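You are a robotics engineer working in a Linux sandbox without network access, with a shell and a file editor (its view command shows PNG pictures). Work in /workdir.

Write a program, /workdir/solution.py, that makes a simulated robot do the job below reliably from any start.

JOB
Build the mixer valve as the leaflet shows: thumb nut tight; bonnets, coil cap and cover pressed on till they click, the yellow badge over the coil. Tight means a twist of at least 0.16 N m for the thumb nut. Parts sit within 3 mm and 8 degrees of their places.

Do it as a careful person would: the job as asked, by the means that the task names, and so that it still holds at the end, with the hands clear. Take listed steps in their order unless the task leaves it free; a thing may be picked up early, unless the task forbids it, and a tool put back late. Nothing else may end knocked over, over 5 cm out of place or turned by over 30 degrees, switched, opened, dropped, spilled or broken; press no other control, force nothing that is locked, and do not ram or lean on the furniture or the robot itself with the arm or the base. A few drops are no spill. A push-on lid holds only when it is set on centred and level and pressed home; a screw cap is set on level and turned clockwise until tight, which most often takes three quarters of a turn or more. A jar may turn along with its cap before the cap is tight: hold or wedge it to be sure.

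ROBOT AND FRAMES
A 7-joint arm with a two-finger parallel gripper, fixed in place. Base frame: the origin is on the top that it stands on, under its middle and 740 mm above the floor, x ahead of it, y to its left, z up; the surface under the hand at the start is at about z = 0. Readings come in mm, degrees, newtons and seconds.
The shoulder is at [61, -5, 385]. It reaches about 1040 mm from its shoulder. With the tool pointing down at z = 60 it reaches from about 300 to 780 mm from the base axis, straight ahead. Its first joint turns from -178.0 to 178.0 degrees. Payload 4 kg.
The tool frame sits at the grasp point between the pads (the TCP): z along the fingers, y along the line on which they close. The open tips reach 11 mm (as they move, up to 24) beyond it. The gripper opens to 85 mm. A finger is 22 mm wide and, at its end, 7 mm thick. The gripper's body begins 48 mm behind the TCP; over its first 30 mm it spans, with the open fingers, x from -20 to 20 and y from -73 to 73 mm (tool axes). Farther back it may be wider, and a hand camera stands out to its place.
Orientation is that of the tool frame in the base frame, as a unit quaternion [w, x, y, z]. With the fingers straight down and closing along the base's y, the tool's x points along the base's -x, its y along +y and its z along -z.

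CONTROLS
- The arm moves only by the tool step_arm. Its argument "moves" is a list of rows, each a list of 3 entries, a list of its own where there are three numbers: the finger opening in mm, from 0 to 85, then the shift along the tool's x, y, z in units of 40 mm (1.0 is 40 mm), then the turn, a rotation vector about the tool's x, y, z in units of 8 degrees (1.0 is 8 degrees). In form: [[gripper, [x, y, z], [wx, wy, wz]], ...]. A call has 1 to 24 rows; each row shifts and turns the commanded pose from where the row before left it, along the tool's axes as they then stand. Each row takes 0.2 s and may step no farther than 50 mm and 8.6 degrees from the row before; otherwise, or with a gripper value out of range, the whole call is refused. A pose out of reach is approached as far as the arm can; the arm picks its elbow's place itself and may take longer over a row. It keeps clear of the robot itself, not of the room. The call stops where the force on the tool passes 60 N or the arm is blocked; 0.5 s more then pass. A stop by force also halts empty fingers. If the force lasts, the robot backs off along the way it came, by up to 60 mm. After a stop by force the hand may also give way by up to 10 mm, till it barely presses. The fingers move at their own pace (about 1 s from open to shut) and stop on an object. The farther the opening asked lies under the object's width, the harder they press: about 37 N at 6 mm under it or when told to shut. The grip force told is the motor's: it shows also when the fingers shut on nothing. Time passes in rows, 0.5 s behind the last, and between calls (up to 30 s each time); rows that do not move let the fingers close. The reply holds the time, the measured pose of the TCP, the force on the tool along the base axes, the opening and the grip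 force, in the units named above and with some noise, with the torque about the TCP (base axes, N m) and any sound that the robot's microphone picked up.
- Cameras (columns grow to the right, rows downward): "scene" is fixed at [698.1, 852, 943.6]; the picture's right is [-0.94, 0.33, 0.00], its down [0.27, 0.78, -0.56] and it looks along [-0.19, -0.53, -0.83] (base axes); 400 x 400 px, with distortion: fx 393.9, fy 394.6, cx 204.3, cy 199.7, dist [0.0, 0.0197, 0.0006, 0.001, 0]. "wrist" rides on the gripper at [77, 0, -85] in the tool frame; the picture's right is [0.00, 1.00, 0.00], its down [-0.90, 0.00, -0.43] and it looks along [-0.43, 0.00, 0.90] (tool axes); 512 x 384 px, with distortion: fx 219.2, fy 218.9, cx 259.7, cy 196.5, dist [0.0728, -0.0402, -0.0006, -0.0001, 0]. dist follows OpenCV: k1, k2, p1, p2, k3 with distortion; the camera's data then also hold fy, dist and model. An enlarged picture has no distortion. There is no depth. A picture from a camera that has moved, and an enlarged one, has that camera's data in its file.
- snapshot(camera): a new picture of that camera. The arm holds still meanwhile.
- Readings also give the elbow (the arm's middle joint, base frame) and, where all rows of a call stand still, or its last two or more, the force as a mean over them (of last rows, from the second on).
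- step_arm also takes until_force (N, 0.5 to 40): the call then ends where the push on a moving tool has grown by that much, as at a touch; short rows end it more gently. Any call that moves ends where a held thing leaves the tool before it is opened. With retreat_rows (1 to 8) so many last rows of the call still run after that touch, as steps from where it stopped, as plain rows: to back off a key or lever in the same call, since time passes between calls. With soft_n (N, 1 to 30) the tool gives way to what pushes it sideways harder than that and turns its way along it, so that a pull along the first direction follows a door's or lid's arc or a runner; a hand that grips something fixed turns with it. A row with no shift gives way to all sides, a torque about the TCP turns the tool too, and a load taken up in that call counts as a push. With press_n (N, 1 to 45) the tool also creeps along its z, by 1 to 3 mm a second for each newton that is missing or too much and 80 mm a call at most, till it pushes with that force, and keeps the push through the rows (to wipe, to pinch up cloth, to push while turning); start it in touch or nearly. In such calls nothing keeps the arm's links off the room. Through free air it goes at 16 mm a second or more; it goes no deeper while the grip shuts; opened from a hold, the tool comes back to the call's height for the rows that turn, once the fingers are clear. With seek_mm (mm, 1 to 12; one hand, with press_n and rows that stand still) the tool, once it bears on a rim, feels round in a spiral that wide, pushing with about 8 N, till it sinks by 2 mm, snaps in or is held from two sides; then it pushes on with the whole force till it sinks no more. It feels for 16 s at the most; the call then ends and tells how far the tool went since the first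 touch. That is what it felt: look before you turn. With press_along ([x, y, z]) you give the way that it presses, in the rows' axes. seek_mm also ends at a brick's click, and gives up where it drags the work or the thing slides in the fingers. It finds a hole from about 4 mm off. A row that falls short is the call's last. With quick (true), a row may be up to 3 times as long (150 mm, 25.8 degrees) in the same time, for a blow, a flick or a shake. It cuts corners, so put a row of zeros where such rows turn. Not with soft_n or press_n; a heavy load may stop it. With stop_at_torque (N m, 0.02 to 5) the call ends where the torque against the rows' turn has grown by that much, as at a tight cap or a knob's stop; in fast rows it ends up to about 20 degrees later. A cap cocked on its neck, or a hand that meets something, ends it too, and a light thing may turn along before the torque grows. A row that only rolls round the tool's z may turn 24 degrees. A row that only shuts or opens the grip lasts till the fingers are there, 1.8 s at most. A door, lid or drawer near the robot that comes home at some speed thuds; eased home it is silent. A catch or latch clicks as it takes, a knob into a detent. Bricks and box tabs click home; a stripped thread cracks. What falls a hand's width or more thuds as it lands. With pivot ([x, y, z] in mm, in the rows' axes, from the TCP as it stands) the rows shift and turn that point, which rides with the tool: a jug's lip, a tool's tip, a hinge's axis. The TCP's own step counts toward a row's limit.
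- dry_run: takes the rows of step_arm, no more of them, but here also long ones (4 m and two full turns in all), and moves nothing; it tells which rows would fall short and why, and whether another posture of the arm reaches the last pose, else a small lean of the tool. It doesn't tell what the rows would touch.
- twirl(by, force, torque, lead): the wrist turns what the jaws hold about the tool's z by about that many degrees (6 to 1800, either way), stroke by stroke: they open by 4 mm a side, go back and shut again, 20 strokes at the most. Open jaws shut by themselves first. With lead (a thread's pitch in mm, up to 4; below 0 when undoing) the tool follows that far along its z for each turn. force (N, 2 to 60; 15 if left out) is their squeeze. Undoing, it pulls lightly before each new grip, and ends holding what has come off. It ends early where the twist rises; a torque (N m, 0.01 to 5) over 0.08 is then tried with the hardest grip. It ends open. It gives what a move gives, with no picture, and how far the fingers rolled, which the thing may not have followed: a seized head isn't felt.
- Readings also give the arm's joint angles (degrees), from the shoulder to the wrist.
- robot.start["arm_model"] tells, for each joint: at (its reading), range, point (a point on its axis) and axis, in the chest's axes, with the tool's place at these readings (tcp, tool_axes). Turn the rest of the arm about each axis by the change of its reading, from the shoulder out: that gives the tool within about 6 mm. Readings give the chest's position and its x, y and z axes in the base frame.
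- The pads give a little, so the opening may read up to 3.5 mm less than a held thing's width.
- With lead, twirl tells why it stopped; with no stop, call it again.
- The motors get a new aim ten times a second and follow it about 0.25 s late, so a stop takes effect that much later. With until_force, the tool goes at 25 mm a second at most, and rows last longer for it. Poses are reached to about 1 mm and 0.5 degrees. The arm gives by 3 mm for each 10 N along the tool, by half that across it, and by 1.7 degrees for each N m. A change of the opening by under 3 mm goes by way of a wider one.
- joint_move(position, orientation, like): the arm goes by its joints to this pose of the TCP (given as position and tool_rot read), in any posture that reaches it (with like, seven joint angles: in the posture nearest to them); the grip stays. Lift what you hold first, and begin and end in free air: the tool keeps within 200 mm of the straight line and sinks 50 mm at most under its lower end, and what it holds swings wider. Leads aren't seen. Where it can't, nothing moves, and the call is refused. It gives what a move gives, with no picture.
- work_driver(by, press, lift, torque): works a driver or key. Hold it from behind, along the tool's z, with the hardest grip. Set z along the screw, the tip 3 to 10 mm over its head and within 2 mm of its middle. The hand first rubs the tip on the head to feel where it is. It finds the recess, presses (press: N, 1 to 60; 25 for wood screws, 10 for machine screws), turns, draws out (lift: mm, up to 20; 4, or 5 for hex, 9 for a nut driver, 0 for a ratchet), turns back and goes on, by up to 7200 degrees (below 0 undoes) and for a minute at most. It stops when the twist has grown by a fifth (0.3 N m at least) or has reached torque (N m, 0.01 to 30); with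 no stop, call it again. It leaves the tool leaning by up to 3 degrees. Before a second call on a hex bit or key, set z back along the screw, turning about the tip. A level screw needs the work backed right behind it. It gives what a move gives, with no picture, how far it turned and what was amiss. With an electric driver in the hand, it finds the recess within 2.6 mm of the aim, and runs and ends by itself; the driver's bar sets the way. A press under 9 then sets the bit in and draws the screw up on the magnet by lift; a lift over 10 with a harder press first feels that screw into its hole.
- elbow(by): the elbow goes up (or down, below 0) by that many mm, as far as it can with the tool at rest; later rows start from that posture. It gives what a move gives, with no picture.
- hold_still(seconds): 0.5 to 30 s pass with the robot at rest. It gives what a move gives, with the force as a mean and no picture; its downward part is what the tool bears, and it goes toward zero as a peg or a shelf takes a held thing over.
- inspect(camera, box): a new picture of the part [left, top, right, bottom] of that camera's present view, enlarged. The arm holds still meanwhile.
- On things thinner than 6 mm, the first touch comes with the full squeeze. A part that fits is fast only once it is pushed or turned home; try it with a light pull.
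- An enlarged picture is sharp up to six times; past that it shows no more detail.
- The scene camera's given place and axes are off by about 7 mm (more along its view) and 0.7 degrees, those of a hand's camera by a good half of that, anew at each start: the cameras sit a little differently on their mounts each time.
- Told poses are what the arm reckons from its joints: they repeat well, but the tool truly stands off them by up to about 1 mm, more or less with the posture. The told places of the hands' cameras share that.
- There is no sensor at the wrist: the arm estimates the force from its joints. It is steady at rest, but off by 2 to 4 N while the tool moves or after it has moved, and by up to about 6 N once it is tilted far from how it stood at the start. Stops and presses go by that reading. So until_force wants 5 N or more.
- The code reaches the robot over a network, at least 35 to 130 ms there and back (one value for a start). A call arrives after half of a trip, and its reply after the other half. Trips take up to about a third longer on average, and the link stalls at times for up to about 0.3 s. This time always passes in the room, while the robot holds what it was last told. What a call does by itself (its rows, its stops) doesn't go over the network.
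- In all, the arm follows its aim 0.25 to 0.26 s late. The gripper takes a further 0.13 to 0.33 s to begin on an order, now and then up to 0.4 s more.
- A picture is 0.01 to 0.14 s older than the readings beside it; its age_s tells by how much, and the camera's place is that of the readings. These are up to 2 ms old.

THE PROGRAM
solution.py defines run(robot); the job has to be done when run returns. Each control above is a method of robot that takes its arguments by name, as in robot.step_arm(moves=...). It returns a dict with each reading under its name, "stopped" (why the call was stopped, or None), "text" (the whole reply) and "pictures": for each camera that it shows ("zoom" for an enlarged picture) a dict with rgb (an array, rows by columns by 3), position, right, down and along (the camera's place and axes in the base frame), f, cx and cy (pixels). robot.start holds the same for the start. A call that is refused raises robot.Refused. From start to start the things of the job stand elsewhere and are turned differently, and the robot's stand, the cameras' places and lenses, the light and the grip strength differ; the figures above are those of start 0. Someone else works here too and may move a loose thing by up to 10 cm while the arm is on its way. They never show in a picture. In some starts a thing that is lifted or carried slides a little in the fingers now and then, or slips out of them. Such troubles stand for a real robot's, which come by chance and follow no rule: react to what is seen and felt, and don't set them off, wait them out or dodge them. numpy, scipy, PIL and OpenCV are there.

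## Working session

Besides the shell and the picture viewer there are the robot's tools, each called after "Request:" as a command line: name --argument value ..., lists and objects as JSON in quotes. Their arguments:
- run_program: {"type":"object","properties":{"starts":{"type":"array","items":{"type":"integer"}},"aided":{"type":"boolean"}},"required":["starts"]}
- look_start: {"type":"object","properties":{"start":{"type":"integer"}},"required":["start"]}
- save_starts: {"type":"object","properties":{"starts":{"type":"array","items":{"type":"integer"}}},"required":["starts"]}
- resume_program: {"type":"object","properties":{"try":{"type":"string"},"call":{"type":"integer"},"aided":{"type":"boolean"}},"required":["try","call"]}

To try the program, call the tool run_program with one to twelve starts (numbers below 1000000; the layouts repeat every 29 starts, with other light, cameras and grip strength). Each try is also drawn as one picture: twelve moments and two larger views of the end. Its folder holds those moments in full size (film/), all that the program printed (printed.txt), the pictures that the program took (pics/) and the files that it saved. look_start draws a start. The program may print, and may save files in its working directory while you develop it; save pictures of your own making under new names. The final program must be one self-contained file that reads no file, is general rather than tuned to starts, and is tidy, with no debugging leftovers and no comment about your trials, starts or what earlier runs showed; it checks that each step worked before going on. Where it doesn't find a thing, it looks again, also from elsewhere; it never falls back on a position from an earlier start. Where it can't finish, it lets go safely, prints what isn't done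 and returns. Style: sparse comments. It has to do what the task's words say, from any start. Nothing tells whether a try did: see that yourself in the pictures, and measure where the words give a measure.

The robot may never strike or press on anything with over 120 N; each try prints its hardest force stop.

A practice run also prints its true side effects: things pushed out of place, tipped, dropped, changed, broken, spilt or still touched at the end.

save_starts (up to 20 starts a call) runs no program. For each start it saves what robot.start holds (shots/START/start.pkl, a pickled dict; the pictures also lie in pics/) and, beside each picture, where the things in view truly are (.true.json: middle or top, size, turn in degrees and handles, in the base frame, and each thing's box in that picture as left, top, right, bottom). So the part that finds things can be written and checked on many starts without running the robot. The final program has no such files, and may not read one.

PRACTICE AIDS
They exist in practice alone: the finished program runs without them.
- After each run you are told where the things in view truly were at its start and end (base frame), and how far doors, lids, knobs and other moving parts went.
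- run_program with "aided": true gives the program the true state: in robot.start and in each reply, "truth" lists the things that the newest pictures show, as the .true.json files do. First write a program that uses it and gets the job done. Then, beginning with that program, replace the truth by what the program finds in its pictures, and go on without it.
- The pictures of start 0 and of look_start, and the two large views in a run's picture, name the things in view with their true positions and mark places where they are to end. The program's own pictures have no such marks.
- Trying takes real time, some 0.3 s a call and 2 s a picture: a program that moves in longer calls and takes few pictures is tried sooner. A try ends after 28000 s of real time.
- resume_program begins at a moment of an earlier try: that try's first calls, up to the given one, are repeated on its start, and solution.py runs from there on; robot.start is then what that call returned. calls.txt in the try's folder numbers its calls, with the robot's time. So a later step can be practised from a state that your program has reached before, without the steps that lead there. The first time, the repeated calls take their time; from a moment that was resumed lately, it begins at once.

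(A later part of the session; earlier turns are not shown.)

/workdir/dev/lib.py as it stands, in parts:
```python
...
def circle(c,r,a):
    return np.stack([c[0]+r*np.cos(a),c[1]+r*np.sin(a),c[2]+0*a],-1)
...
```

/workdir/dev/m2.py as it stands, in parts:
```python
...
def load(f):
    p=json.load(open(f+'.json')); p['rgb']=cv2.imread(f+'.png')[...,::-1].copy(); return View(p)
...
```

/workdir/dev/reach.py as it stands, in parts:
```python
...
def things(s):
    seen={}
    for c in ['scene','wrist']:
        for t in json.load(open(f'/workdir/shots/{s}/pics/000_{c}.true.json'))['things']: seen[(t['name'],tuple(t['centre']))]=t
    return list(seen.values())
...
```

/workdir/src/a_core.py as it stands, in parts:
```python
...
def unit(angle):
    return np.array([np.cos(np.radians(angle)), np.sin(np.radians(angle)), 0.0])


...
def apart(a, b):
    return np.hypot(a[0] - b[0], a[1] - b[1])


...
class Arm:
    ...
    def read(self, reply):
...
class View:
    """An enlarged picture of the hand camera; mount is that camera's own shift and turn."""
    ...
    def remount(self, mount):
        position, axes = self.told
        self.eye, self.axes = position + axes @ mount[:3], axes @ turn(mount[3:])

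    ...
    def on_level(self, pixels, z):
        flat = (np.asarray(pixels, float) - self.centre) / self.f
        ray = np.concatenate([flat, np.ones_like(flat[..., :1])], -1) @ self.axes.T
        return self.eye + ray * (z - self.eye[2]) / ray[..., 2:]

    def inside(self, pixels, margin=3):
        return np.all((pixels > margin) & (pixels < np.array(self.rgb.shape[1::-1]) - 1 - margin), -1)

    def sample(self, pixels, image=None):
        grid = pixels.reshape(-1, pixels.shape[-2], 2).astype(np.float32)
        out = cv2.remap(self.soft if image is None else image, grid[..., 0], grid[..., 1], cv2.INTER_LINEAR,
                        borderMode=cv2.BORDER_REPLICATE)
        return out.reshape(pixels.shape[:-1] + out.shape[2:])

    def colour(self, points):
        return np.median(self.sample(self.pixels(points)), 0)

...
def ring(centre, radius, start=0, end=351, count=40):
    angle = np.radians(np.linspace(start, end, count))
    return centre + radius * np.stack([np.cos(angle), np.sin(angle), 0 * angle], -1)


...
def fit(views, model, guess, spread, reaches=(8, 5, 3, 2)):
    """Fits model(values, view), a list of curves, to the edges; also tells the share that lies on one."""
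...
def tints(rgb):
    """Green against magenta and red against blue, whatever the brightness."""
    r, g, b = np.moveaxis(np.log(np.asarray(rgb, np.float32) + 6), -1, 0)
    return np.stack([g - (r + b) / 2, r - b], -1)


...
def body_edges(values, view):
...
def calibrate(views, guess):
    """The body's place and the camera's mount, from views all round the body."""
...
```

View /workdir/pics/m.png

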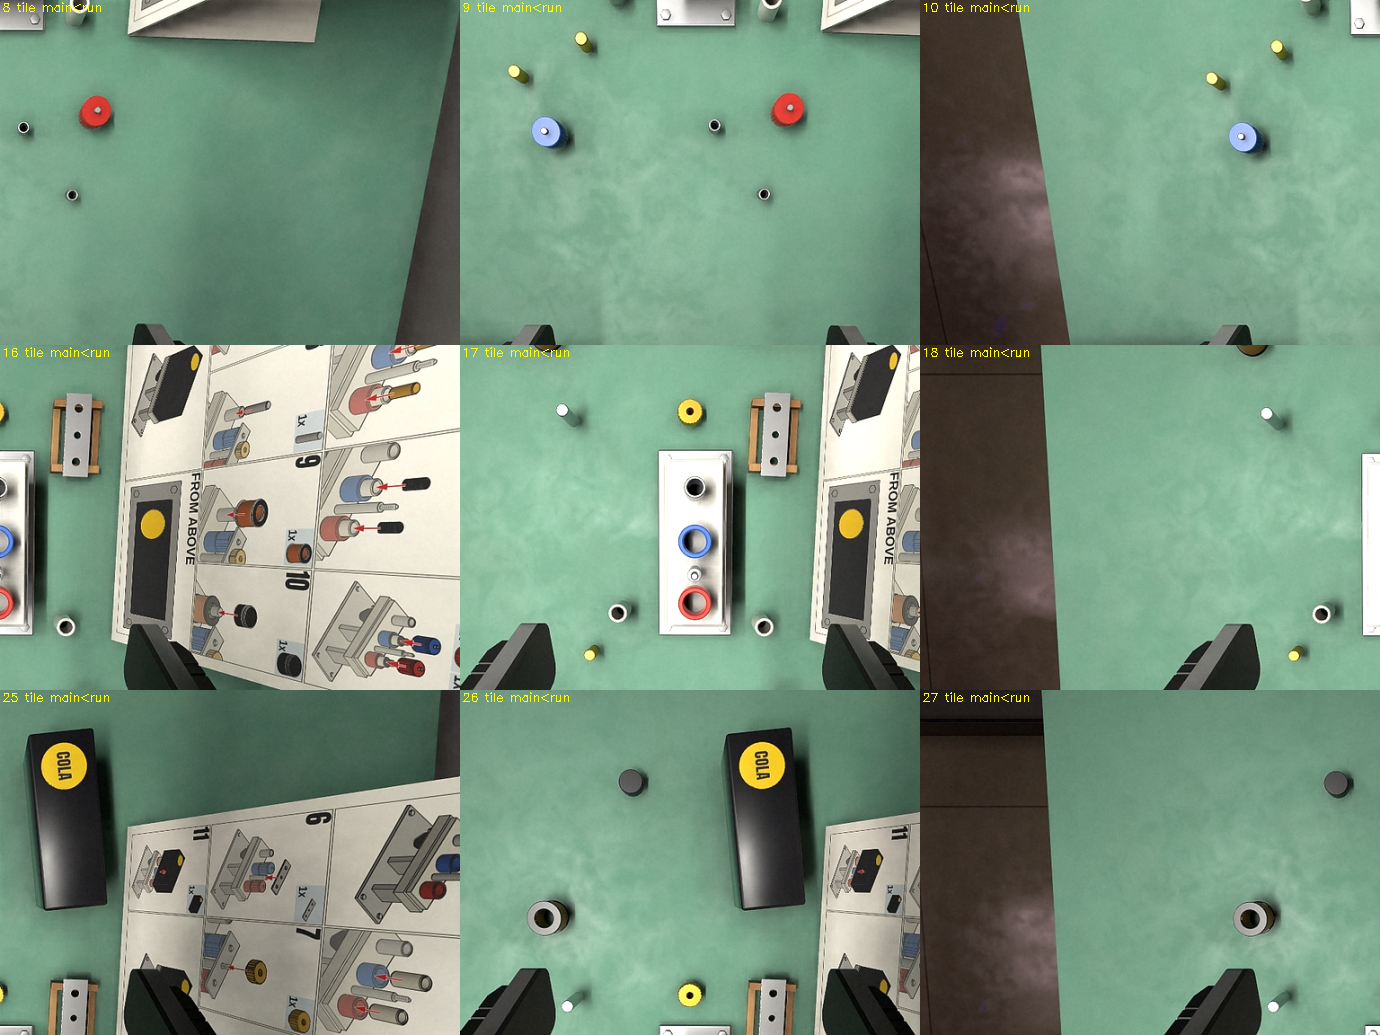

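```bash
cd /workdir && cat > dev/zz.py <<'E'
import sys,pickle,glob,cv2,numpy as np
sys.path.insert(0,'dev')
rows=[]
for f in sorted(glob.glob('runs/011_start*/log.pkl')):
    L=[l for l in pickle.load(open(f,'rb')) if l['tag'].startswith('zoom')]
    L.sort(key=lambda l:l['tag'])
    if not L: continue
    ims=[cv2.resize(l['pic']['rgb'][:,64:448,::-1],(120,120),interpolation=cv2.INTER_AREA) for l in L]
    while len(ims)<14: ims.append(0*ims[0])
    rows.append(np.hstack(ims[:14])); print(f,len(L),L[0]['pic']['rgb'].shape, L[0]['pic']['f'])
cv2.imwrite('pics/m.png',np.vstack(rows))
E
python dev/zz.py; cat > dev/lay.py <<'E'
import sys; sys.path.insert(0,'dev')
from reach import *
import matplotlib
E
python -c "import matplotlib" ; python - <<'E'
import sys; sys.path.insert(0,'/workdir/dev')
import json
print(open('/workdir/shots/3/pics/000_scene.true.json').read()[:1500])
E
```

```text
runs/011_start11/log.pkl 14 (384, 512, 3) 1317.3
runs/011_start16/log.pkl 14 (384, 512, 3) 1314.3
runs/011_start20/log.pkl 14 (384, 512, 3) 1320.2
runs/011_start24/log.pkl 14 (384, 512, 3) 1317.8
runs/011_start3/log.pkl 14 (384, 512, 3) 1333.4
runs/011_start4/log.pkl 14 (384, 512, 3) 1317.8
runs/011_start9/log.pkl 14 (384, 512, 3) 1327.5
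{"time_s": 0.0, "things": [{"name": "ceramic sleeve", "centre": [465.0, -336.0, 16.0], "size": [19.0, 19.0, 31.0], "yaw": -173.0, "tilt": 0, "foot_top_z": [0.0, 31.0], "box": [260, 210, 271, 228]}, {"name": "flow piston", "centre": [403.0, -86.0, 11.0], "size": [12.0, 12.0, 22.0], "yaw": 163.0, "tilt": 0, "foot_top_z": [0.0, 22.0], "box": [203, 303, 211, 318]}, {"name": "piston spring", "centre": [354.0, -284.0, 10.0], "size": [12.0, 12.0, 19.0], "yaw": -151.0, "tilt": 0, "foot_top_z": [0.0, 19.0], "box": [298, 253, 306, 266]}, {"name": "ceramic sleeve", "centre": [479.0, -186.0, 16.0], "size": [19.0, 19.0, 31.0], "yaw": 144.0, "tilt": 0, "foot_top_z": [0.0, 31.0], "box": [204, 245, 216, 266]}, {"name": "flow piston", "centre": [433.0, -154.0, 11.0], "size": [12.0, 12.0, 22.0], "yaw": 170.0, "tilt": 0, "foot_top_z": [0.0, 22.0], "box": [216, 272, 223, 286]}, {"name": "piston spring", "centre": [285.0, -337.0, 10.0], "size": [12.0, 12.0, 19.0], "yaw": 171.0, "tilt": 0, "foot_top_z": [0.0, 19.0], "box": [348, 255, 356, 267]}, {"name": "keeper strip", "centre": [662.0, -347.0, 16.0], "size": [84.0, 26.0, 3.0], "yaw": 178.0, "tilt": 0, "foot_top_z": [14.0, 17.0], "box": [172, 171, 201, 181]}, {"name": "solenoid plunger", "centre": [680.0, -135.0, 19.0], "size": [12.0, 12.0, 38.0], "yaw": -178.0, "tilt": 0, "foot_top_z": [0.0, 38.0], "box": [105, 212, 113, 232]}, {"name": "copper coil", "centre": [769.0, -109.0, 14.0], "size": [36.0, 36.0, 27.0], "yaw": 156.0, "tilt": 0, "foot_topTraceback (most recent call last):
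  File "<string>", line 1, in <module>
    import matplotlib
ModuleNotFoundError: No module named 'matplotlib'
```

View /workdir/pics/m.png

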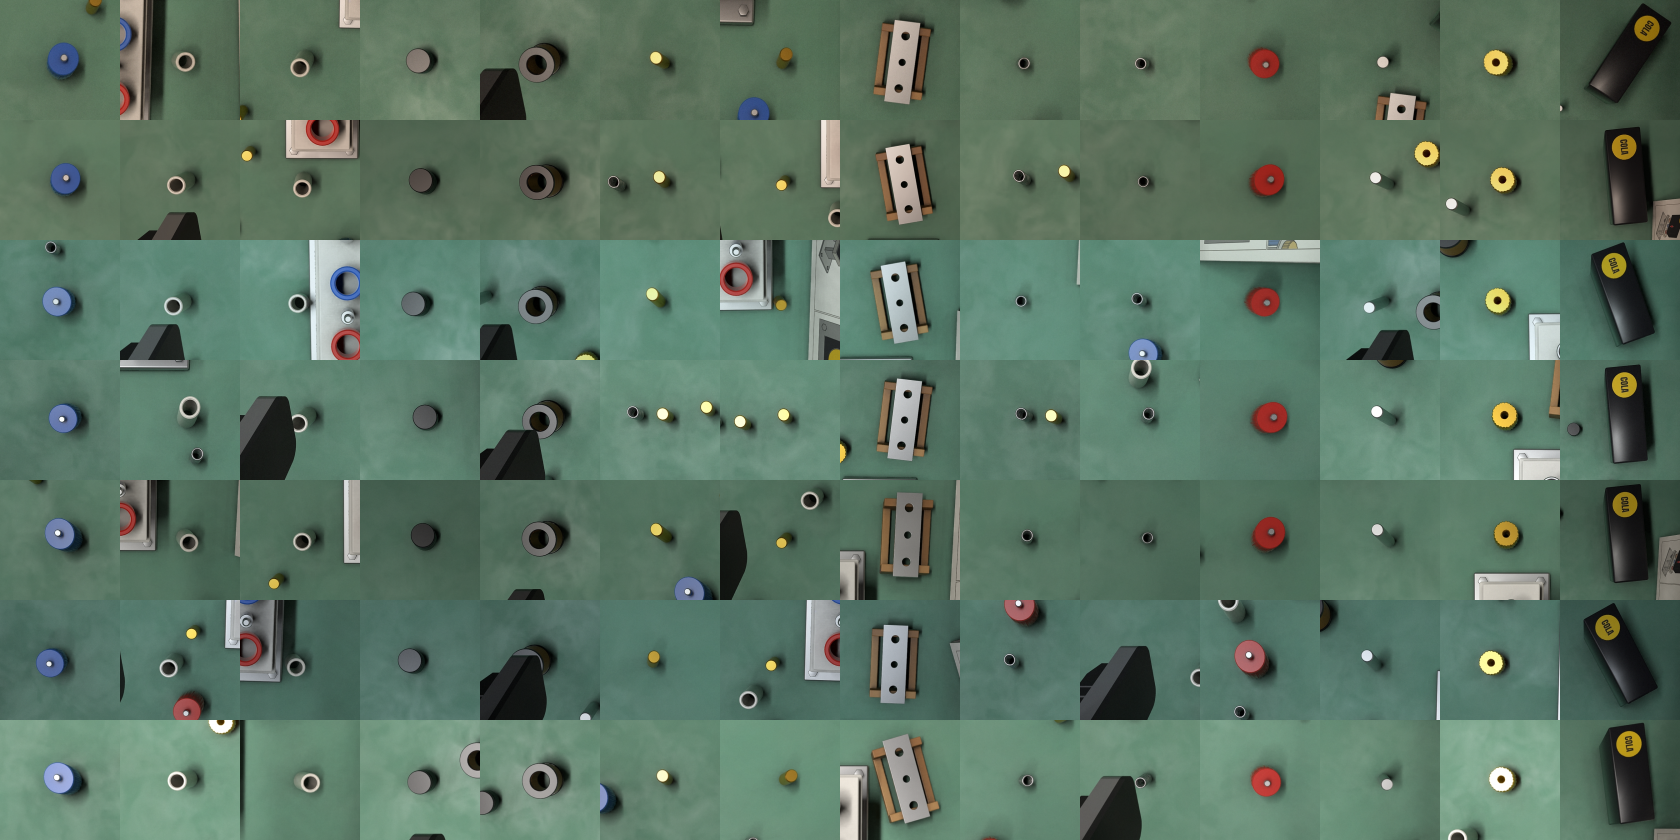

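```bash
cd /workdir && cat > dev/lay.py <<'E'
import sys; sys.path.insert(0,'dev')
from reach import *
im=np.full((6*200,5*340,3),255,np.uint8)
for s in range(29):
    T=things(s); L=[t for t in T if t['name']=='leaflet']
    o=np.array([(s%5)*340,(s//5)*200])
    R=Rot.from_euler('z',0,degrees=True).as_matrix()[:2,:2]
    def px(p): return tuple(int(v) for v in o+np.array([170-p[1]*.19,195-p[0]*.19]))
    cv2.circle(im,px((60,0)),10,(0,0,0),1); cv2.putText(im,str(s),tuple(int(v) for v in o+[5,15]),0,.5,(0,0,0))
    for t in T:
        c=np.array(t['centre']); u=unit(t['yaw']); w=unit(t['yaw']+90)
        if t['size'][0]==t['size'][1]: cv2.circle(im,px(c),2,(0,0,255) if 'red' in t['name'] else (200,0,0),-1)
        else: cv2.polylines(im,[np.array([px(c+a*u*t['size'][0]/2+b*w*t['size'][1]/2) for a,b in((1,1),(1,-1),(-1,-1),(-1,1))])],True,(0,120,0))
    print(s,len(T),[(l['centre'],l['yaw'],l['size']) for l in L])
cv2.imwrite('pics/m.png',im)
E
python dev/lay.py; grep -h "^\[" runs/011_start*/printed.txt
```

```text
0 14 []
1 15 [([753.0, 103.0, 133.0], -137.0, [420.0, 193.0, 265.0])]
2 14 []
3 16 [([653.0, -493.0, 133.0], 178.0, [420.0, 193.0, 265.0])]
4 14 []
5 15 [([763.0, 24.0, 133.0], -136.0, [420.0, 193.0, 265.0])]
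6 16 [([702.0, -18.0, 133.0], -148.0, [420.0, 193.0, 265.0])]
7 13 []
8 15 [([754.0, 109.0, 133.0], -131.0, [420.0, 193.0, 265.0])]
9 14 []
10 14 []
11 15 [([525.0, -492.0, 133.0], -176.0, [420.0, 193.0, 265.0])]
12 14 []
13 15 []
14 16 [([860.0, 96.0, 133.0], -133.0, [420.0, 193.0, 265.0])]
15 15 [([727.0, 15.0, 133.0], -123.0, [420.0, 193.0, 265.0])]
16 14 []
17 15 [([724.0, 27.0, 133.0], -118.0, [420.0, 193.0, 265.0])]
18 14 []
19 15 [([633.0, -27.0, 133.0], -124.0, [420.0, 193.0, 265.0])]
20 16 [([658.0, 32.0, 133.0], -137.0, [420.0, 193.0, 265.0])]
21 15 []
22 16 [([786.0, 19.0, 133.0], -121.0, [420.0, 193.0, 265.0])]
23 15 [([791.0, 51.0, 133.0], -120.0, [420.0, 193.0, 265.0])]
24 14 []
25 15 [([727.0, -57.0, 133.0], -118.0, [420.0, 193.0, 265.0])]
26 14 []
27 15 [([704.0, -55.0, 133.0], -127.0, [420.0, 193.0, 265.0])]
28 14 []
[ 554.07 -268.53    0.27    6.94] [ 552.4  -264.33   -0.69] 1.53 [-1.75  2.98  8.63  0.11  0.08 -1.21]
[572.58 199.63  44.47  -7.27] [576.36 202.68  -0.04] 44.67 [ 0.36 -4.11 -6.77  0.02 -0.55 -0.17]
[501.38 -14.05   0.18  -2.66] [501.4  -13.17   0.11] 0.56 [-2.89 -0.7  -1.88 -0.17  0.45 -0.29]
[577.   201.97  45.19  -5.98] [576.93 202.91  -0.54] 44.56 [-2.15  1.47 -4.82  0.19  0.15  0.68]
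[581.7  200.11  44.64   0.83] [578.37 203.02  -0.41] 45.08 [ 0.16 -0.06  0.75 -0.31 -0.64 -0.61]
[ 557.94 -267.82    0.05   -8.24] [ 552.79 -264.96    0.03] 0.07 [ 2.98  3.93 -8.11 -0.42 -0.52 -0.11]
[576.26 210.33  44.78 -11.92] [576.69 203.65   0.02] 46.79 [  0.13   5.11 -10.39   0.17   1.31  -1.75]
[579.96 198.87  44.95   2.49] [578.27 201.84  -0.52] 45.03 [ 0.   -0.31  3.31 -0.11 -0.5  -0.12]
```

View /workdir/pics/m.png

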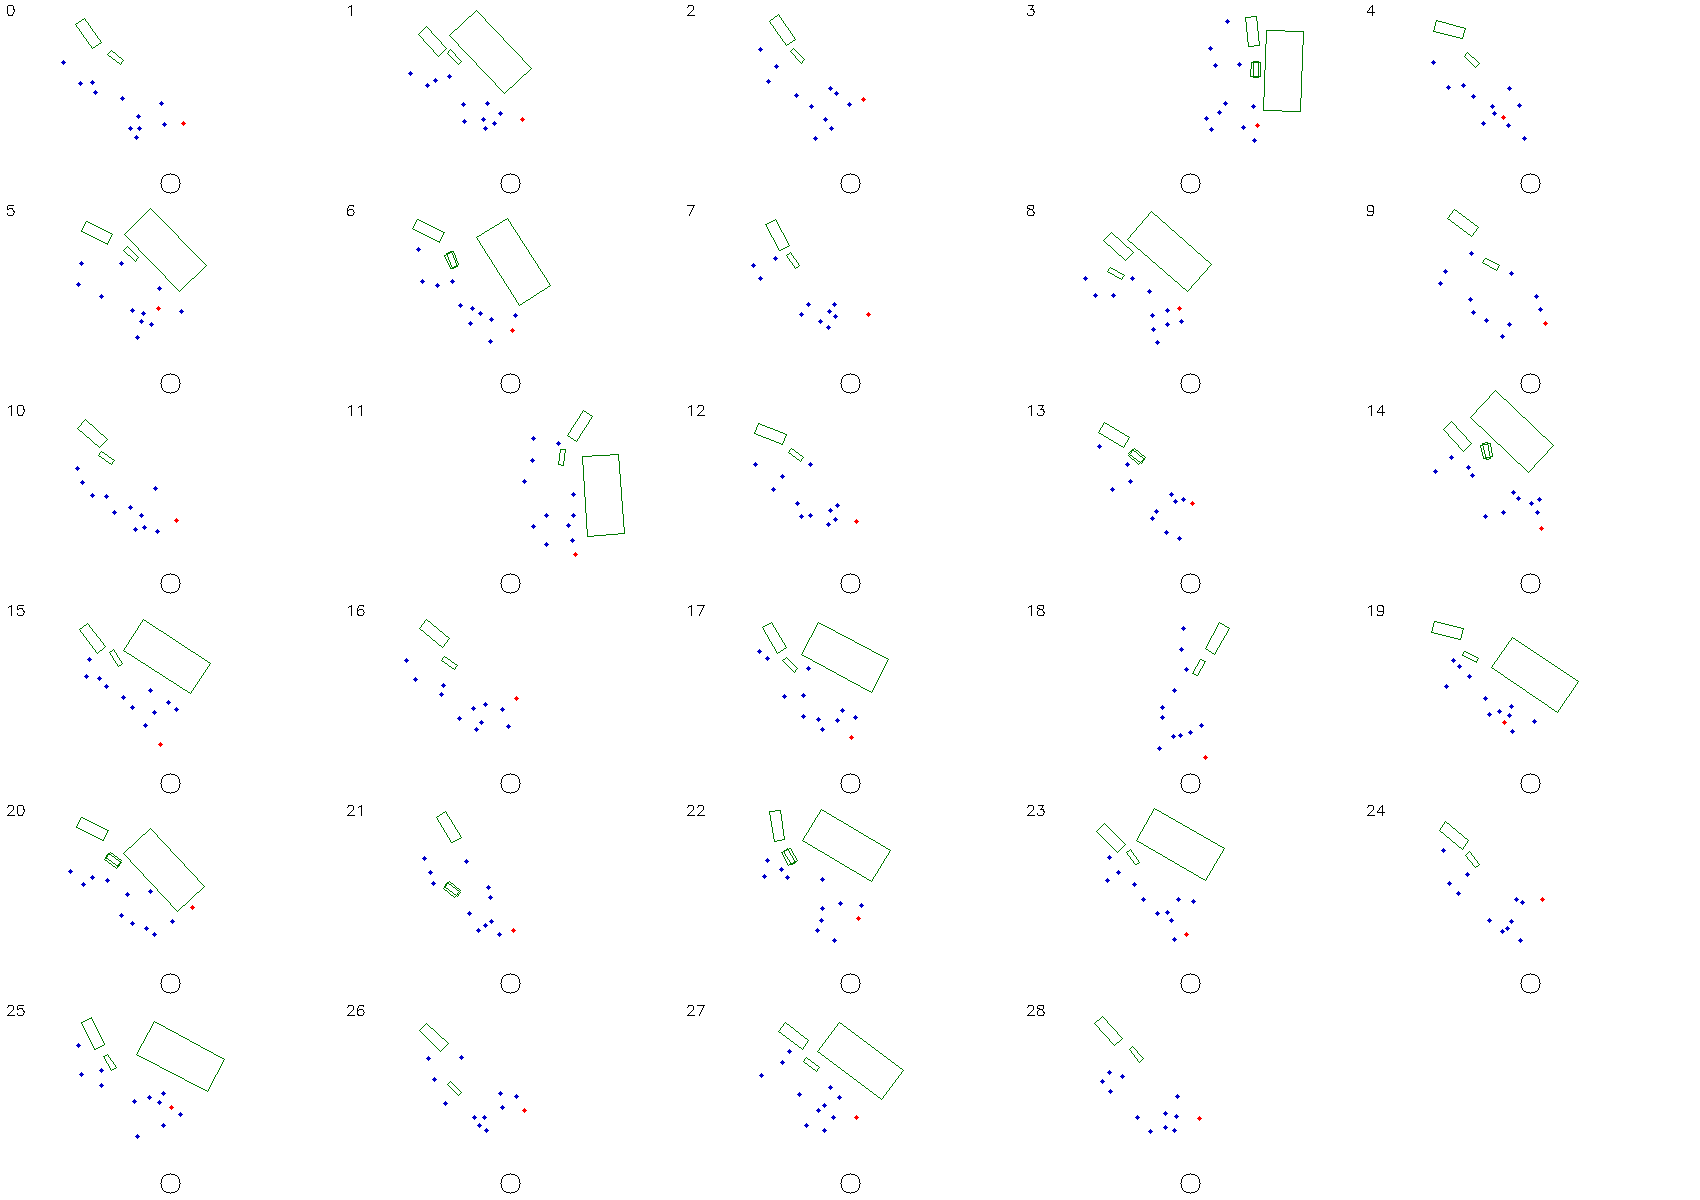

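```bash
cd /workdir && cat > src/b_see.py <<'E'


@dataclass(frozen=True)
class Kind:
    name: str
    radius: float
    height: float
    edge: float = 0.0
    hole: float = 0.0
    depth: float = 8.0
    length: float = 0.0


SLEEVE = Kind("sleeve", 9.5, 31, 9.43, 6.6, 10)
PISTON = Kind("piston", 6, 22, 5.25)
SPRING = Kind("spring", 6, 19, 5.3)
BLUE_BONNET = Kind("blue bonnet", 14.5, 26, 14.1, depth=15)
RED_BONNET = Kind("red bonnet", 14.5, 26, 14.1, depth=15)
KEEPER = Kind("keeper strip", 13, 17, depth=7, length=84)
NUT = Kind("thumb nut", 13, 15, 12.3, 3.3, 9)
PLUNGER = Kind("plunger", 6, 38, 5.25, depth=9)
COIL = Kind("coil", 18, 27, 18, 9.7, 14)
CAP = Kind("coil cap", 12.5, 15, 12.1, depth=7)
COVER = Kind("cover", 29, 81, depth=22, length=156)
ROUND = COIL, BLUE_BONNET, RED_BONNET, NUT, CAP, SLEEVE, PISTON, SPRING, PLUNGER


class Plan:
    """A view redrawn from straight above, true to scale at height z."""

    def __init__(self, view, z, scale=2.5):
        self.view, self.z, self.scale = view, z, scale
        rows, columns = view.rgb.shape[:2]
        corners = view.on_level([[0, 0], [columns, 0], [0, rows], [columns, rows]], z)[:, :2]
        self.corner = np.maximum(corners.min(0), corners.mean(0) - 300)
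        size = (np.minimum(corners.max(0), corners.mean(0) + 300) - self.corner) * scale
        pixels = view.pixels(self.places(np.stack(np.mgrid[:int(size[0]), :int(size[1])], -1)))
        self.rgb = cv2.GaussianBlur(view.sample(pixels, view.rgb).astype(np.float32), (0, 0), 0.9)
        dx, dy = np.gradient(self.rgb, axis=(0, 1))
        grain = (dx * dx - dy * dy + 2j * dx * dy).sum(-1)
        slope = np.sqrt(abs(grain)) / (0.025 * self.rgb.mean(-1) + 1.2)
        self.grain = grain / (abs(grain) + 1e-6) * np.clip(slope - 0.3, 0, 1) * view.inside(pixels)

    def places(self, cells):
        return np.concatenate([self.corner + cells / self.scale, np.full_like(cells[..., :1], self.z, float)], -1)

    def circles(self, radius, z, least=0.5):
        """Where level circles of that radius lie at height z, and how much of each shows."""
        eye = self.view.eye
        shrink = (eye[2] - z) / (eye[2] - self.z)
        radius = radius / shrink * self.scale
        x, y = np.mgrid[-int(radius) - 3:int(radius) + 4, -int(radius) - 3:int(radius) + 4]
        band = np.exp(-0.5 * (np.hypot(x, y) - radius) ** 2)
        kernel = band * np.exp(2j * np.arctan2(y, x)) / band.sum()
        score = sum(cv2.filter2D(part(self.grain).astype(np.float32), -1, part(kernel)) for part in (np.real, np.imag))
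        cells = np.argwhere((score > least) & (score == ndimage.maximum_filter(score, 9)))
        return list(zip(eye + (self.places(cells) - eye) * shrink, score[tuple(cells.T)]))
E
cat > dev/ld.py <<'E'
import sys,pickle,glob,cv2,numpy as np,time
np.set_printoptions(suppress=True, precision=2, linewidth=220)
def src(*names):
    g={'__name__':'sol'}
    import types
    m=types.ModuleType('sol'); sys.modules['sol']=m
    exec(compile(''.join(open('/workdir/src/%s.py'%n).read() for n in names),'sol','exec'),m.__dict__)
    return {k:v for k,v in m.__dict__.items() if not k.startswith('__')}
def logs(pat):
    for f in sorted(glob.glob('/workdir/runs/%s/log.pkl'%pat)):
        yield f.split('/')[-2], pickle.load(open(f,'rb'))
NAME={'ceramic sleeve':'sleeve','flow piston':'piston','piston spring':'spring','solenoid plunger':'plunger','copper coil':'coil','valve cover':'cover'}
def nm(t): return NAME.get(t['name'],t['name'])
E
cat > dev/t1.py <<'E'
from ld import *
globals().update(src('a_core','b_see'))
K={k.name:k for k in ROUND}
rows=[]; OBS={}
for name,L in logs('011_*'):
    for i,l in enumerate(L):
        if not l['tag'].startswith('zoom'): continue
        v=View(l['pic'],l['mount']); t0=time.time(); P=Plan(v,25)
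        for t in l['truth']:
            k=K.get(nm(t))
            if not k or t['name'] not in l['tag']: continue
            c=np.array([*t['centre'][:2],k.height])
            if not v.inside(v.pixels(c),100): continue
            C=[(s,tuple(p)) for p,s in P.circles(k.edge,k.height,.2) if apart(p,c)<9]
            if not C: print(name,i,k.name,'none'); continue
            s,p=max(C); p=np.array(p)
            q,sh=fit([v],lambda x,v:[ring(np.array([x[0],x[1],k.height]),x[2])],[p[0],p[1],k.edge],[5,5,1],(4,3,2))
            p[:2]=q[:2]
            b=v.colour(ring(p,k.radius+12)); top=v.colour(ring(p,.8*k.edge if k!=SPRING else 4.8)); ce=v.colour(ring(p,1.5))
            rows.append((k.name,name,round(s,2),round(sh,2),round(q[2],2),(p-c)[:2],b.astype(int),top.astype(int),ce.astype(int),tints(top)-tints(b)))
            if s>.5: OBS.setdefault(name,[]).append((l['pic'],v.pixels(p),c,l['mount']))
for r in sorted(rows,key=lambda r:r[:2]): print(*r)
for name,O in OBS.items():
    V=[View(o[0],o[3]) for o in O]
    def res(m):
        for v in V: v.remount(m)
        return np.concatenate([(v.on_level(o[1],o[2][2])-o[2])[:2] for v,o in zip(V,O)]+[m[:2]*0.05])
    s=least_squares(res,O[0][3],loss='soft_l1'); print(name,O[0][3],s.x,s.fun.std())
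E
cd dev && python t1.py
```

```text
011_start4 20 spring none
blue bonnet 011_start11 0.99 0.45 14.25 [0.05 2.69] [ 86 112  88] [ 56  81 139] [173 161 150] [-0.31 -0.83]
blue bonnet 011_start16 0.99 0.62 14.21 [-2.45  0.52] [ 92 114  91] [ 65  88 146] [203 187 176] [-0.31 -0.76]
blue bonnet 011_start20 0.99 0.85 13.88 [0.54 0.56] [ 81 118 103] [113 137 185] [205 216 220] [-0.29 -0.25]
blue bonnet 011_start24 0.99 0.95 13.87 [ 0.79 -0.5 ] [ 79 111  96] [103 123 175] [228 230 231] [-0.31 -0.32]
blue bonnet 011_start3 0.99 0.88 13.87 [-0.19 -0.94] [ 82 111  92] [115 131 174] [155 157 158] [-0.3  -0.28]
blue bonnet 011_start4 0.99 0.9 13.87 [-1.64 -1.54] [ 74 101  91] [ 83 104 159] [219 223 226] [-0.29 -0.42]
blue bonnet 011_start9 0.99 0.82 13.9 [ 0.35 -1.42] [111 146 125] [155 171 224] [194 195 196] [-0.29 -0.24]
coil 011_start11 0.9 0.82 17.14 [-1.44 -4.16] [ 84 104  83] [119 108 101] [15 10  3] [-0.21  0.15]
coil 011_start16 0.94 0.65 17.66 [-1.34  1.59] [ 85 104  83] [97 88 82] [27 20  5] [-0.22  0.15]
coil 011_start20 0.91 0.9 17.25 [-0.4   1.16] [ 81 120 105] [124 132 135] [1 1 0] [-0.23  0.15]
coil 011_start24 0.72 0.8 17.21 [ 0.56 -0.12] [ 85 114  99] [124 125 125] [20 16  5] [-0.2   0.13]
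coil 011_start3 0.92 0.92 17.24 [0.7 0.2] [ 79 104  88] [112 110 108] [5 6 2] [-0.21  0.14]
coil 011_start4 0.47 0.4 17.95 [-0.89 -6.26] [46 65 59] [21 24 24] [ 9 11 11] [-0.12  0.13]
coil 011_start9 0.9 0.9 17.2 [ 0.26 -1.04] [120 149 130] [166 162 160] [2 1 0] [-0.17  0.11]
coil cap 011_start11 0.96 0.92 11.6 [-2.07 -0.93] [100 123  99] [132 122 113] [133 123 114] [-0.2   0.14]
coil cap 011_start16 0.96 0.8 12.04 [-1.45  1.19] [ 82 101  81] [83 74 70] [83 74 69] [-0.22  0.15]
coil cap 011_start20 0.96 0.8 12.04 [-0.16  1.37] [ 96 138 122] [102 109 112] [103 110 113] [-0.21  0.13]
coil cap 011_start24 0.96 0.78 12.04 [-0.08  0.68] [ 90 123 106] [84 85 85] [84 85 86] [-0.22  0.14]
coil cap 011_start3 0.95 0.72 12.05 [0.86 1.11] [68 93 78] [52 51 50] [51 51 50] [-0.22  0.15]
coil cap 011_start4 0.95 0.7 11.97 [-3.53 -1.75] [ 79 110 100] [ 95  99 105] [ 96 100 105] [-0.21  0.12]
coil cap 011_start9 0.95 0.75 12.05 [ 0.02 -1.28] [115 149 127] [130 127 125] [130 127 125] [-0.21  0.13]
piston 011_start11 0.99 0.9 5.2 [-4.86  1.7 ] [ 84 105  83] [243 231 144] [244 232 144] [-0.01  0.5 ]
piston 011_start11 0.97 0.7 5.44 [0.54 2.89] [ 84 110  86] [132  94  28] [133  94  27] [0.14 1.42]
piston 011_start16 0.99 1.0 5.21 [-1.88  1.34] [ 90 109  88] [238 234 161] [237 235 161] [-0.02  0.36]
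piston 011_start16 0.99 0.85 5.21 [-1.92  1.01] [ 92 114  91] [243 212 103] [245 212 102] [0.06 0.82]
piston 011_start20 0.99 0.92 5.2 [0.94 0.11] [ 97 141 123] [232 245 171] [233 246 173] [-0.04  0.52]
piston 011_start20 0.98 0.75 5.28 [-1.77  0.45] [ 87 128 111] [173 148  53] [174 149  52] [0.15 1.33]
piston 011_start24 0.99 0.88 5.22 [ 0.7  -0.37] [100 135 117] [254 253 220] [254 254 222] [-0.14  0.29]
piston 011_start24 0.99 0.95 5.21 [0.5 0.3] [104 140 122] [253 253 173] [254 254 175] [-0.02  0.53]
piston 011_start24 0.99 0.92 5.22 [ 0.71 -0.45] [ 97 132 115] [254 253 217] [254 254 219] [-0.13  0.31]
piston 011_start24 0.99 0.92 5.22 [0.53 0.21] [102 137 120] [253 253 171] [254 254 172] [-0.01  0.54]
piston 011_start3 0.99 0.88 5.19 [-0.04 -1.02] [ 81 111  92] [229 210 102] [229 209 101] [0.07 0.89]
piston 011_start3 0.99 0.95 5.18 [0.29 0.05] [ 79 106  89] [217 189  83] [219 189  81] [0.1  1.03]
piston 011_start4 0.99 0.95 5.21 [-1.95  4.25] [ 80 115 102] [186 154  59] [187 155  58] [0.14 1.31]
piston 011_start4 0.99 0.92 5.19 [ 0.15 -3.79] [ 74 104  94] [237 215 102] [240 216 101] [0.1  1.03]
piston 011_start9 0.99 0.88 5.23 [ 1.12 -1.28] [102 133 113] [253 251 206] [253 252 207] [-0.11  0.3 ]
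piston 011_start9 0.96 0.62 5.45 [ 1.28 -0.86] [103 143 120] [156 119  40] [157 118  40] [0.12 1.38]
plunger 011_start11 0.98 0.95 5.27 [ 0.95 -1.73] [ 79 102  81] [217 203 191] [217 203 190] [-0.22  0.14]
plunger 011_start16 0.97 0.98 5.21 [-1.81  0.74] [ 96 118  95] [238 235 231] [239 236 231] [-0.2   0.01]
plunger 011_start20 0.97 0.9 5.22 [-0.08  1.28] [ 92 133 117] [225 238 242] [226 239 243] [-0.21  0.16]
plunger 011_start24 0.98 0.95 5.2 [ 0.61 -0.29] [ 99 137 118] [253 253 253] [254 254 254] [-0.22  0.16]
plunger 011_start3 0.98 0.95 5.2 [0.91 0.22] [ 85 117  98] [218 217 215] [217 217 214] [-0.23  0.14]
plunger 011_start4 0.98 0.98 5.21 [-4.01  0.07] [ 77 111  99] [218 226 235] [218 226 235] [-0.22  0.16]
plunger 011_start9 0.98 0.9 5.24 [ 0.22 -1.05] [ 97 131 110] [204 200 198] [204 201 199] [-0.23  0.15]
red bonnet 011_start11 0.98 0.5 14.38 [ 1.25 -1.22] [ 82 103  82] [152  41  34] [142 130 122] [-0.74  1.38]
red bonnet 011_start16 0.98 0.58 14.33 [-3.   -0.02] [ 79 100  80] [153  35  27] [117  94  88] [-0.79  1.55]
red bonnet 011_start20 0.98 0.72 14.41 [-1.65 -1.26] [ 81 119 102] [154  44  38] [122 115 113] [-0.77  1.5 ]
red bonnet 011_start24 0.98 0.75 14.37 [0.18 0.45] [ 83 116  99] [159  42  37] [120 111 111] [-0.79  1.51]
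red bonnet 011_start3 0.98 0.75 14.4 [ 0.75 -1.09] [ 74 103  86] [145  38  32] [110 107 105] [-0.79  1.49]
red bonnet 011_start4 0.99 0.85 13.89 [-4.65  1.75] [ 77 111  99] [174 101 104] [205 208 210] [-0.5   0.73]
red bonnet 011_start9 0.99 0.72 14.39 [ 1.1  -1.42] [104 139 118] [193  61  56] [188 184 182] [-0.71  1.28]
sleeve 011_start11 0.98 0.88 9.4 [ 2.44 -2.1 ] [ 85 108  85] [187 170 150] [18 22 14] [-0.21  0.21]
sleeve 011_start11 0.98 0.75 9.3 [-0.44 -5.05] [ 88 112  88] [198 180 160] [36 32 25] [-0.22  0.21]
sleeve 011_start16 0.98 0.85 9.36 [-1.43  0.91] [ 94 114  91] [199 182 165] [41 36 29] [-0.19  0.16]
sleeve 011_start16 0.98 0.78 9.34 [-2.32  0.93] [ 90 112  89] [198 178 160] [33 29 23] [-0.21  0.2 ]
sleeve 011_start20 0.98 0.88 9.36 [0.72 0.72] [ 93 135 118] [197 208 206] [41 44 38] [-0.21  0.19]
sleeve 011_start20 0.98 0.55 9.31 [-0.45  0.59] [ 96 140 122] [193 203 199] [ 9 15 11] [-0.21  0.2 ]
sleeve 011_start24 0.97 0.85 9.36 [0.08 0.5 ] [ 90 127 109] [199 197 188] [39 42 36] [-0.22  0.23]
sleeve 011_start24 0.67 0.62 9.29 [ 1.54 -0.3 ] [40 54 47] [211 210 203] [41 41 36] [-0.19  0.18]
sleeve 011_start3 0.97 0.78 9.35 [ 0.86 -0.42] [70 96 80] [159 155 144] [21 22 18] [-0.22  0.23]
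sleeve 011_start3 0.98 0.85 9.31 [ 0.76 -0.02] [ 76 104  87] [181 177 168] [29 28 23] [-0.21  0.2 ]
sleeve 011_start4 0.98 0.75 9.3 [ 1.29 -4.57] [ 80 115 103] [194 197 195] [34 34 30] [-0.21  0.22]
sleeve 011_start4 0.98 0.88 9.39 [ 2.61 -0.91] [67 97 87] [151 153 150] [14 21 17] [-0.21  0.24]
sleeve 011_start9 0.98 0.8 9.37 [ 1.27 -1.33] [123 161 136] [243 241 235] [53 51 44] [-0.2   0.14]
sleeve 011_start9 0.99 0.75 9.38 [ 0.06 -0.95] [ 95 130 108] [217 208 195] [66 64 58] [-0.22  0.22]
spring 011_start11 0.92 0.78 5.0 [-0.31  1.04] [ 90 112  89] [121 116 107] [2 2 2] [-0.2   0.11]
spring 011_start11 0.9 0.92 4.48 [-2.63 -0.62] [ 95 117  93] [152 146 139] [7 8 6] [-0.2   0.08]
spring 011_start16 0.94 0.78 5.08 [-1.26  0.27] [ 93 113  91] [141 136 131] [26 27 23] [-0.2   0.06]
spring 011_start16 0.93 0.75 4.96 [-1.65  1.08] [ 87 107  85] [120 115 109] [1 1 0] [-0.19  0.07]
spring 011_start20 0.93 0.92 4.44 [-0.39 -0.05] [ 98 141 123] [140 151 151] [4 6 5] [-0.2   0.15]
spring 011_start20 0.93 0.8 4.52 [ 1.08 -0.69] [ 92 135 117] [142 153 153] [21 30 26] [-0.21  0.15]
spring 011_start24 0.92 0.82 4.6 [-0.1   0.09] [ 88 120 104] [135 138 137] [28 32 31] [-0.21  0.14]
spring 011_start24 0.93 0.75 4.92 [ 0.3 -0.4] [ 92 130 112] [123 126 126] [24 31 29] [-0.22  0.16]
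spring 011_start3 0.91 0.62 4.99 [-0.54 -1.1 ] [ 82 112  94] [119 122 119] [3 5 3] [-0.21  0.12]
spring 011_start3 0.89 0.78 4.94 [ 0.63 -1.25] [ 77 104  87] [94 96 92] [ 9 13 11] [-0.2   0.13]
spring 011_start4 0.94 0.9 4.54 [-4.58  0.53] [ 81 114 102] [139 143 145] [17 25 23] [-0.2   0.17]
spring 011_start9 0.87 0.68 4.91 [ 0.47 -1.79] [102 137 116] [121 122 119] [41 45 41] [-0.2   0.13]
spring 011_start9 0.9 0.85 4.49 [ 1.1 -1.1] [102 135 115] [152 152 150] [34 41 37] [-0.2   0.12]
thumb nut 011_start11 0.86 0.68 11.91 [-4.64 -1.35] [ 89 110  88] [239 210 103] [37 14  1] [0.07 0.79]
thumb nut 011_start16 0.84 0.68 11.99 [-1.1   0.19] [ 90 111  88] [237 210 107] [37 16  2] [0.06 0.75]
thumb nut 011_start20 0.87 0.72 11.91 [ 0.49 -0.54] [ 93 137 120] [231 223 111] [35 22  3] [0.07 0.94]
thumb nut 011_start24 0.85 0.72 11.92 [0.23 0.26] [ 96 134 115] [241 197  72] [19 14  2] [0.14 1.31]
thumb nut 011_start3 0.85 0.6 11.99 [ 1.22 -0.36] [ 87 120 100] [186 147  50] [23 14  2] [0.15 1.36]
thumb nut 011_start4 0.86 0.75 11.92 [-2.06 -2.15] [ 88 121 110] [254 252 158] [42 26  1] [0.02 0.67]
thumb nut 011_start9 0.87 0.55 12.05 [ 1.07 -0.98] [128 166 142] [254 254 254] [71 48  1] [-0.2  0.1]
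011_start11 [-1.75  2.98  8.63  0.11  0.08 -1.21] [-2.5   1.05  5.8  -0.18 -0.06  0.12] 0.6117693253402257
011_start16 [ 0.36 -4.11 -6.77  0.02 -0.55 -0.17] [ 1.01 -5.29 -7.89 -0.02 -0.34 -0.35] 0.3500075505811806
011_start20 [-2.15  1.47 -4.82  0.19  0.15  0.68] [-2.7  -0.97 -5.22 -0.07  0.31  0.18] 0.3605247012281273
011_start24 [ 0.16 -0.06  0.75 -0.31 -0.64 -0.61] [-1.44 -0.95 -0.52 -0.52 -0.47 -0.5 ] 0.3035246807647859
011_start3 [ 2.98  3.93 -8.11 -0.42 -0.52 -0.11] [ 5.28  5.68 -6.94 -0.24 -0.88 -0.19] 0.5610327511090774
011_start4 [  0.13   5.11 -10.39   0.17   1.31  -1.75] [ 6.08  2.42 -9.11 -0.19  0.36 -0.09] 0.2750861188947587
011_start9 [ 0.   -0.31  3.31 -0.11 -0.5  -0.12] [-0.11 -2.18  3.3  -0.31 -0.66 -0.17] 0.3551144284833481
```

```bash
cd /workdir && cat > dev/t2.py <<'E'
from ld import *
globals().update(src('a_core','b_see'))
for name,L in logs('011_start4'):
    ims=[]
    V=[View(l['pic'],np.zeros(6)) for l in L if 'measure' in l['tag']]
    vals=calibrate(V,np.array([576.26,210.33,44.78])); print(vals)
    for v in V:
        im=np.clip(v.rgb[...,::-1]*1.3,0,255).astype(np.uint8)
        for c in body_edges(vals,v):
            for p in v.pixels(c): cv2.circle(im,tuple(int(round(k)) for k in p),0,(0,255,0),-1)
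        ims.append(im)
    cv2.imwrite('../pics/m.png',np.vstack([np.hstack(ims[:3]),np.hstack(ims[3:])]))
E
cd dev; python t2.py
```

```text
[576.69 203.62  46.72   0.05   0.32   5.08 -10.42   0.16   1.27  -1.68]
```

View /workdir/pics/m.png

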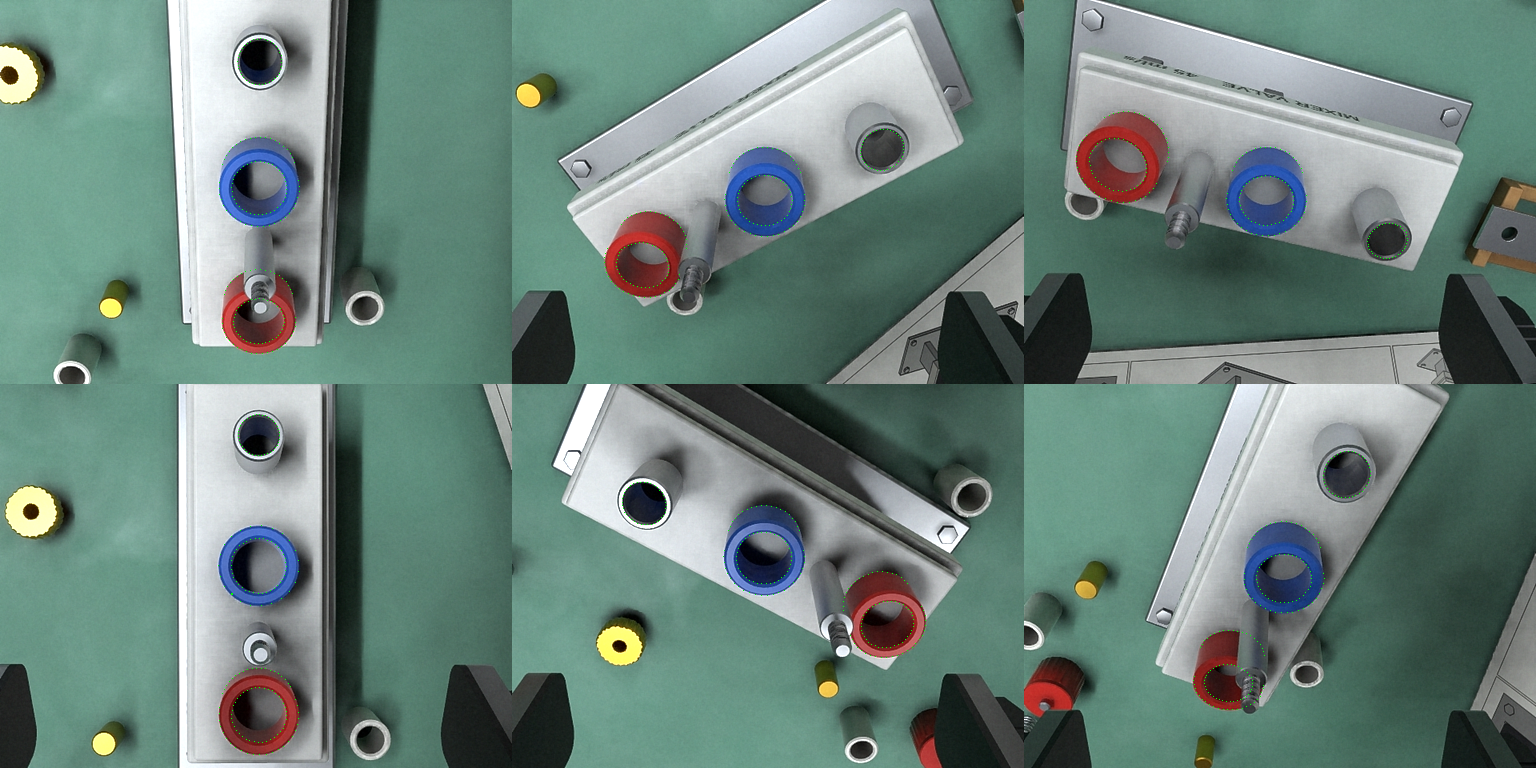

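```bash
cd /workdir && ls runs/010_start1 runs/010_start1/film; python - <<'E'
import cv2,glob,numpy as np
F=sorted(glob.glob('/workdir/runs/010_start1/film/*'))
ims=[cv2.imread(f) for f in F]; print([i.shape for i in ims])
ims=[cv2.resize(i,(640,480)) for i in ims[1:12:2]]
cv2.imwrite('/workdir/pics/m.png',np.vstack([np.hstack(ims[:3]),np.hstack(ims[3:6])]))
E
```

```text
runs/010_start1:
calls.txt
film
film.png
log.pkl
pics
printed.txt
solution.py

runs/010_start1/film:
00_268s.png
01_282s.png
02_298s.png
03_355s.png
04_415s.png
05_475s.png
06_502s.png
07_528s.png
08_558s.png
09_589s.png
10_622s.png
11_624s.png
[(400, 640, 3), (400, 640, 3), (400, 640, 3), (400, 640, 3), (400, 640, 3), (400, 640, 3), (400, 640, 3), (400, 640, 3), (400, 640, 3), (400, 640, 3), (400, 640, 3), (400, 640, 3)]
```

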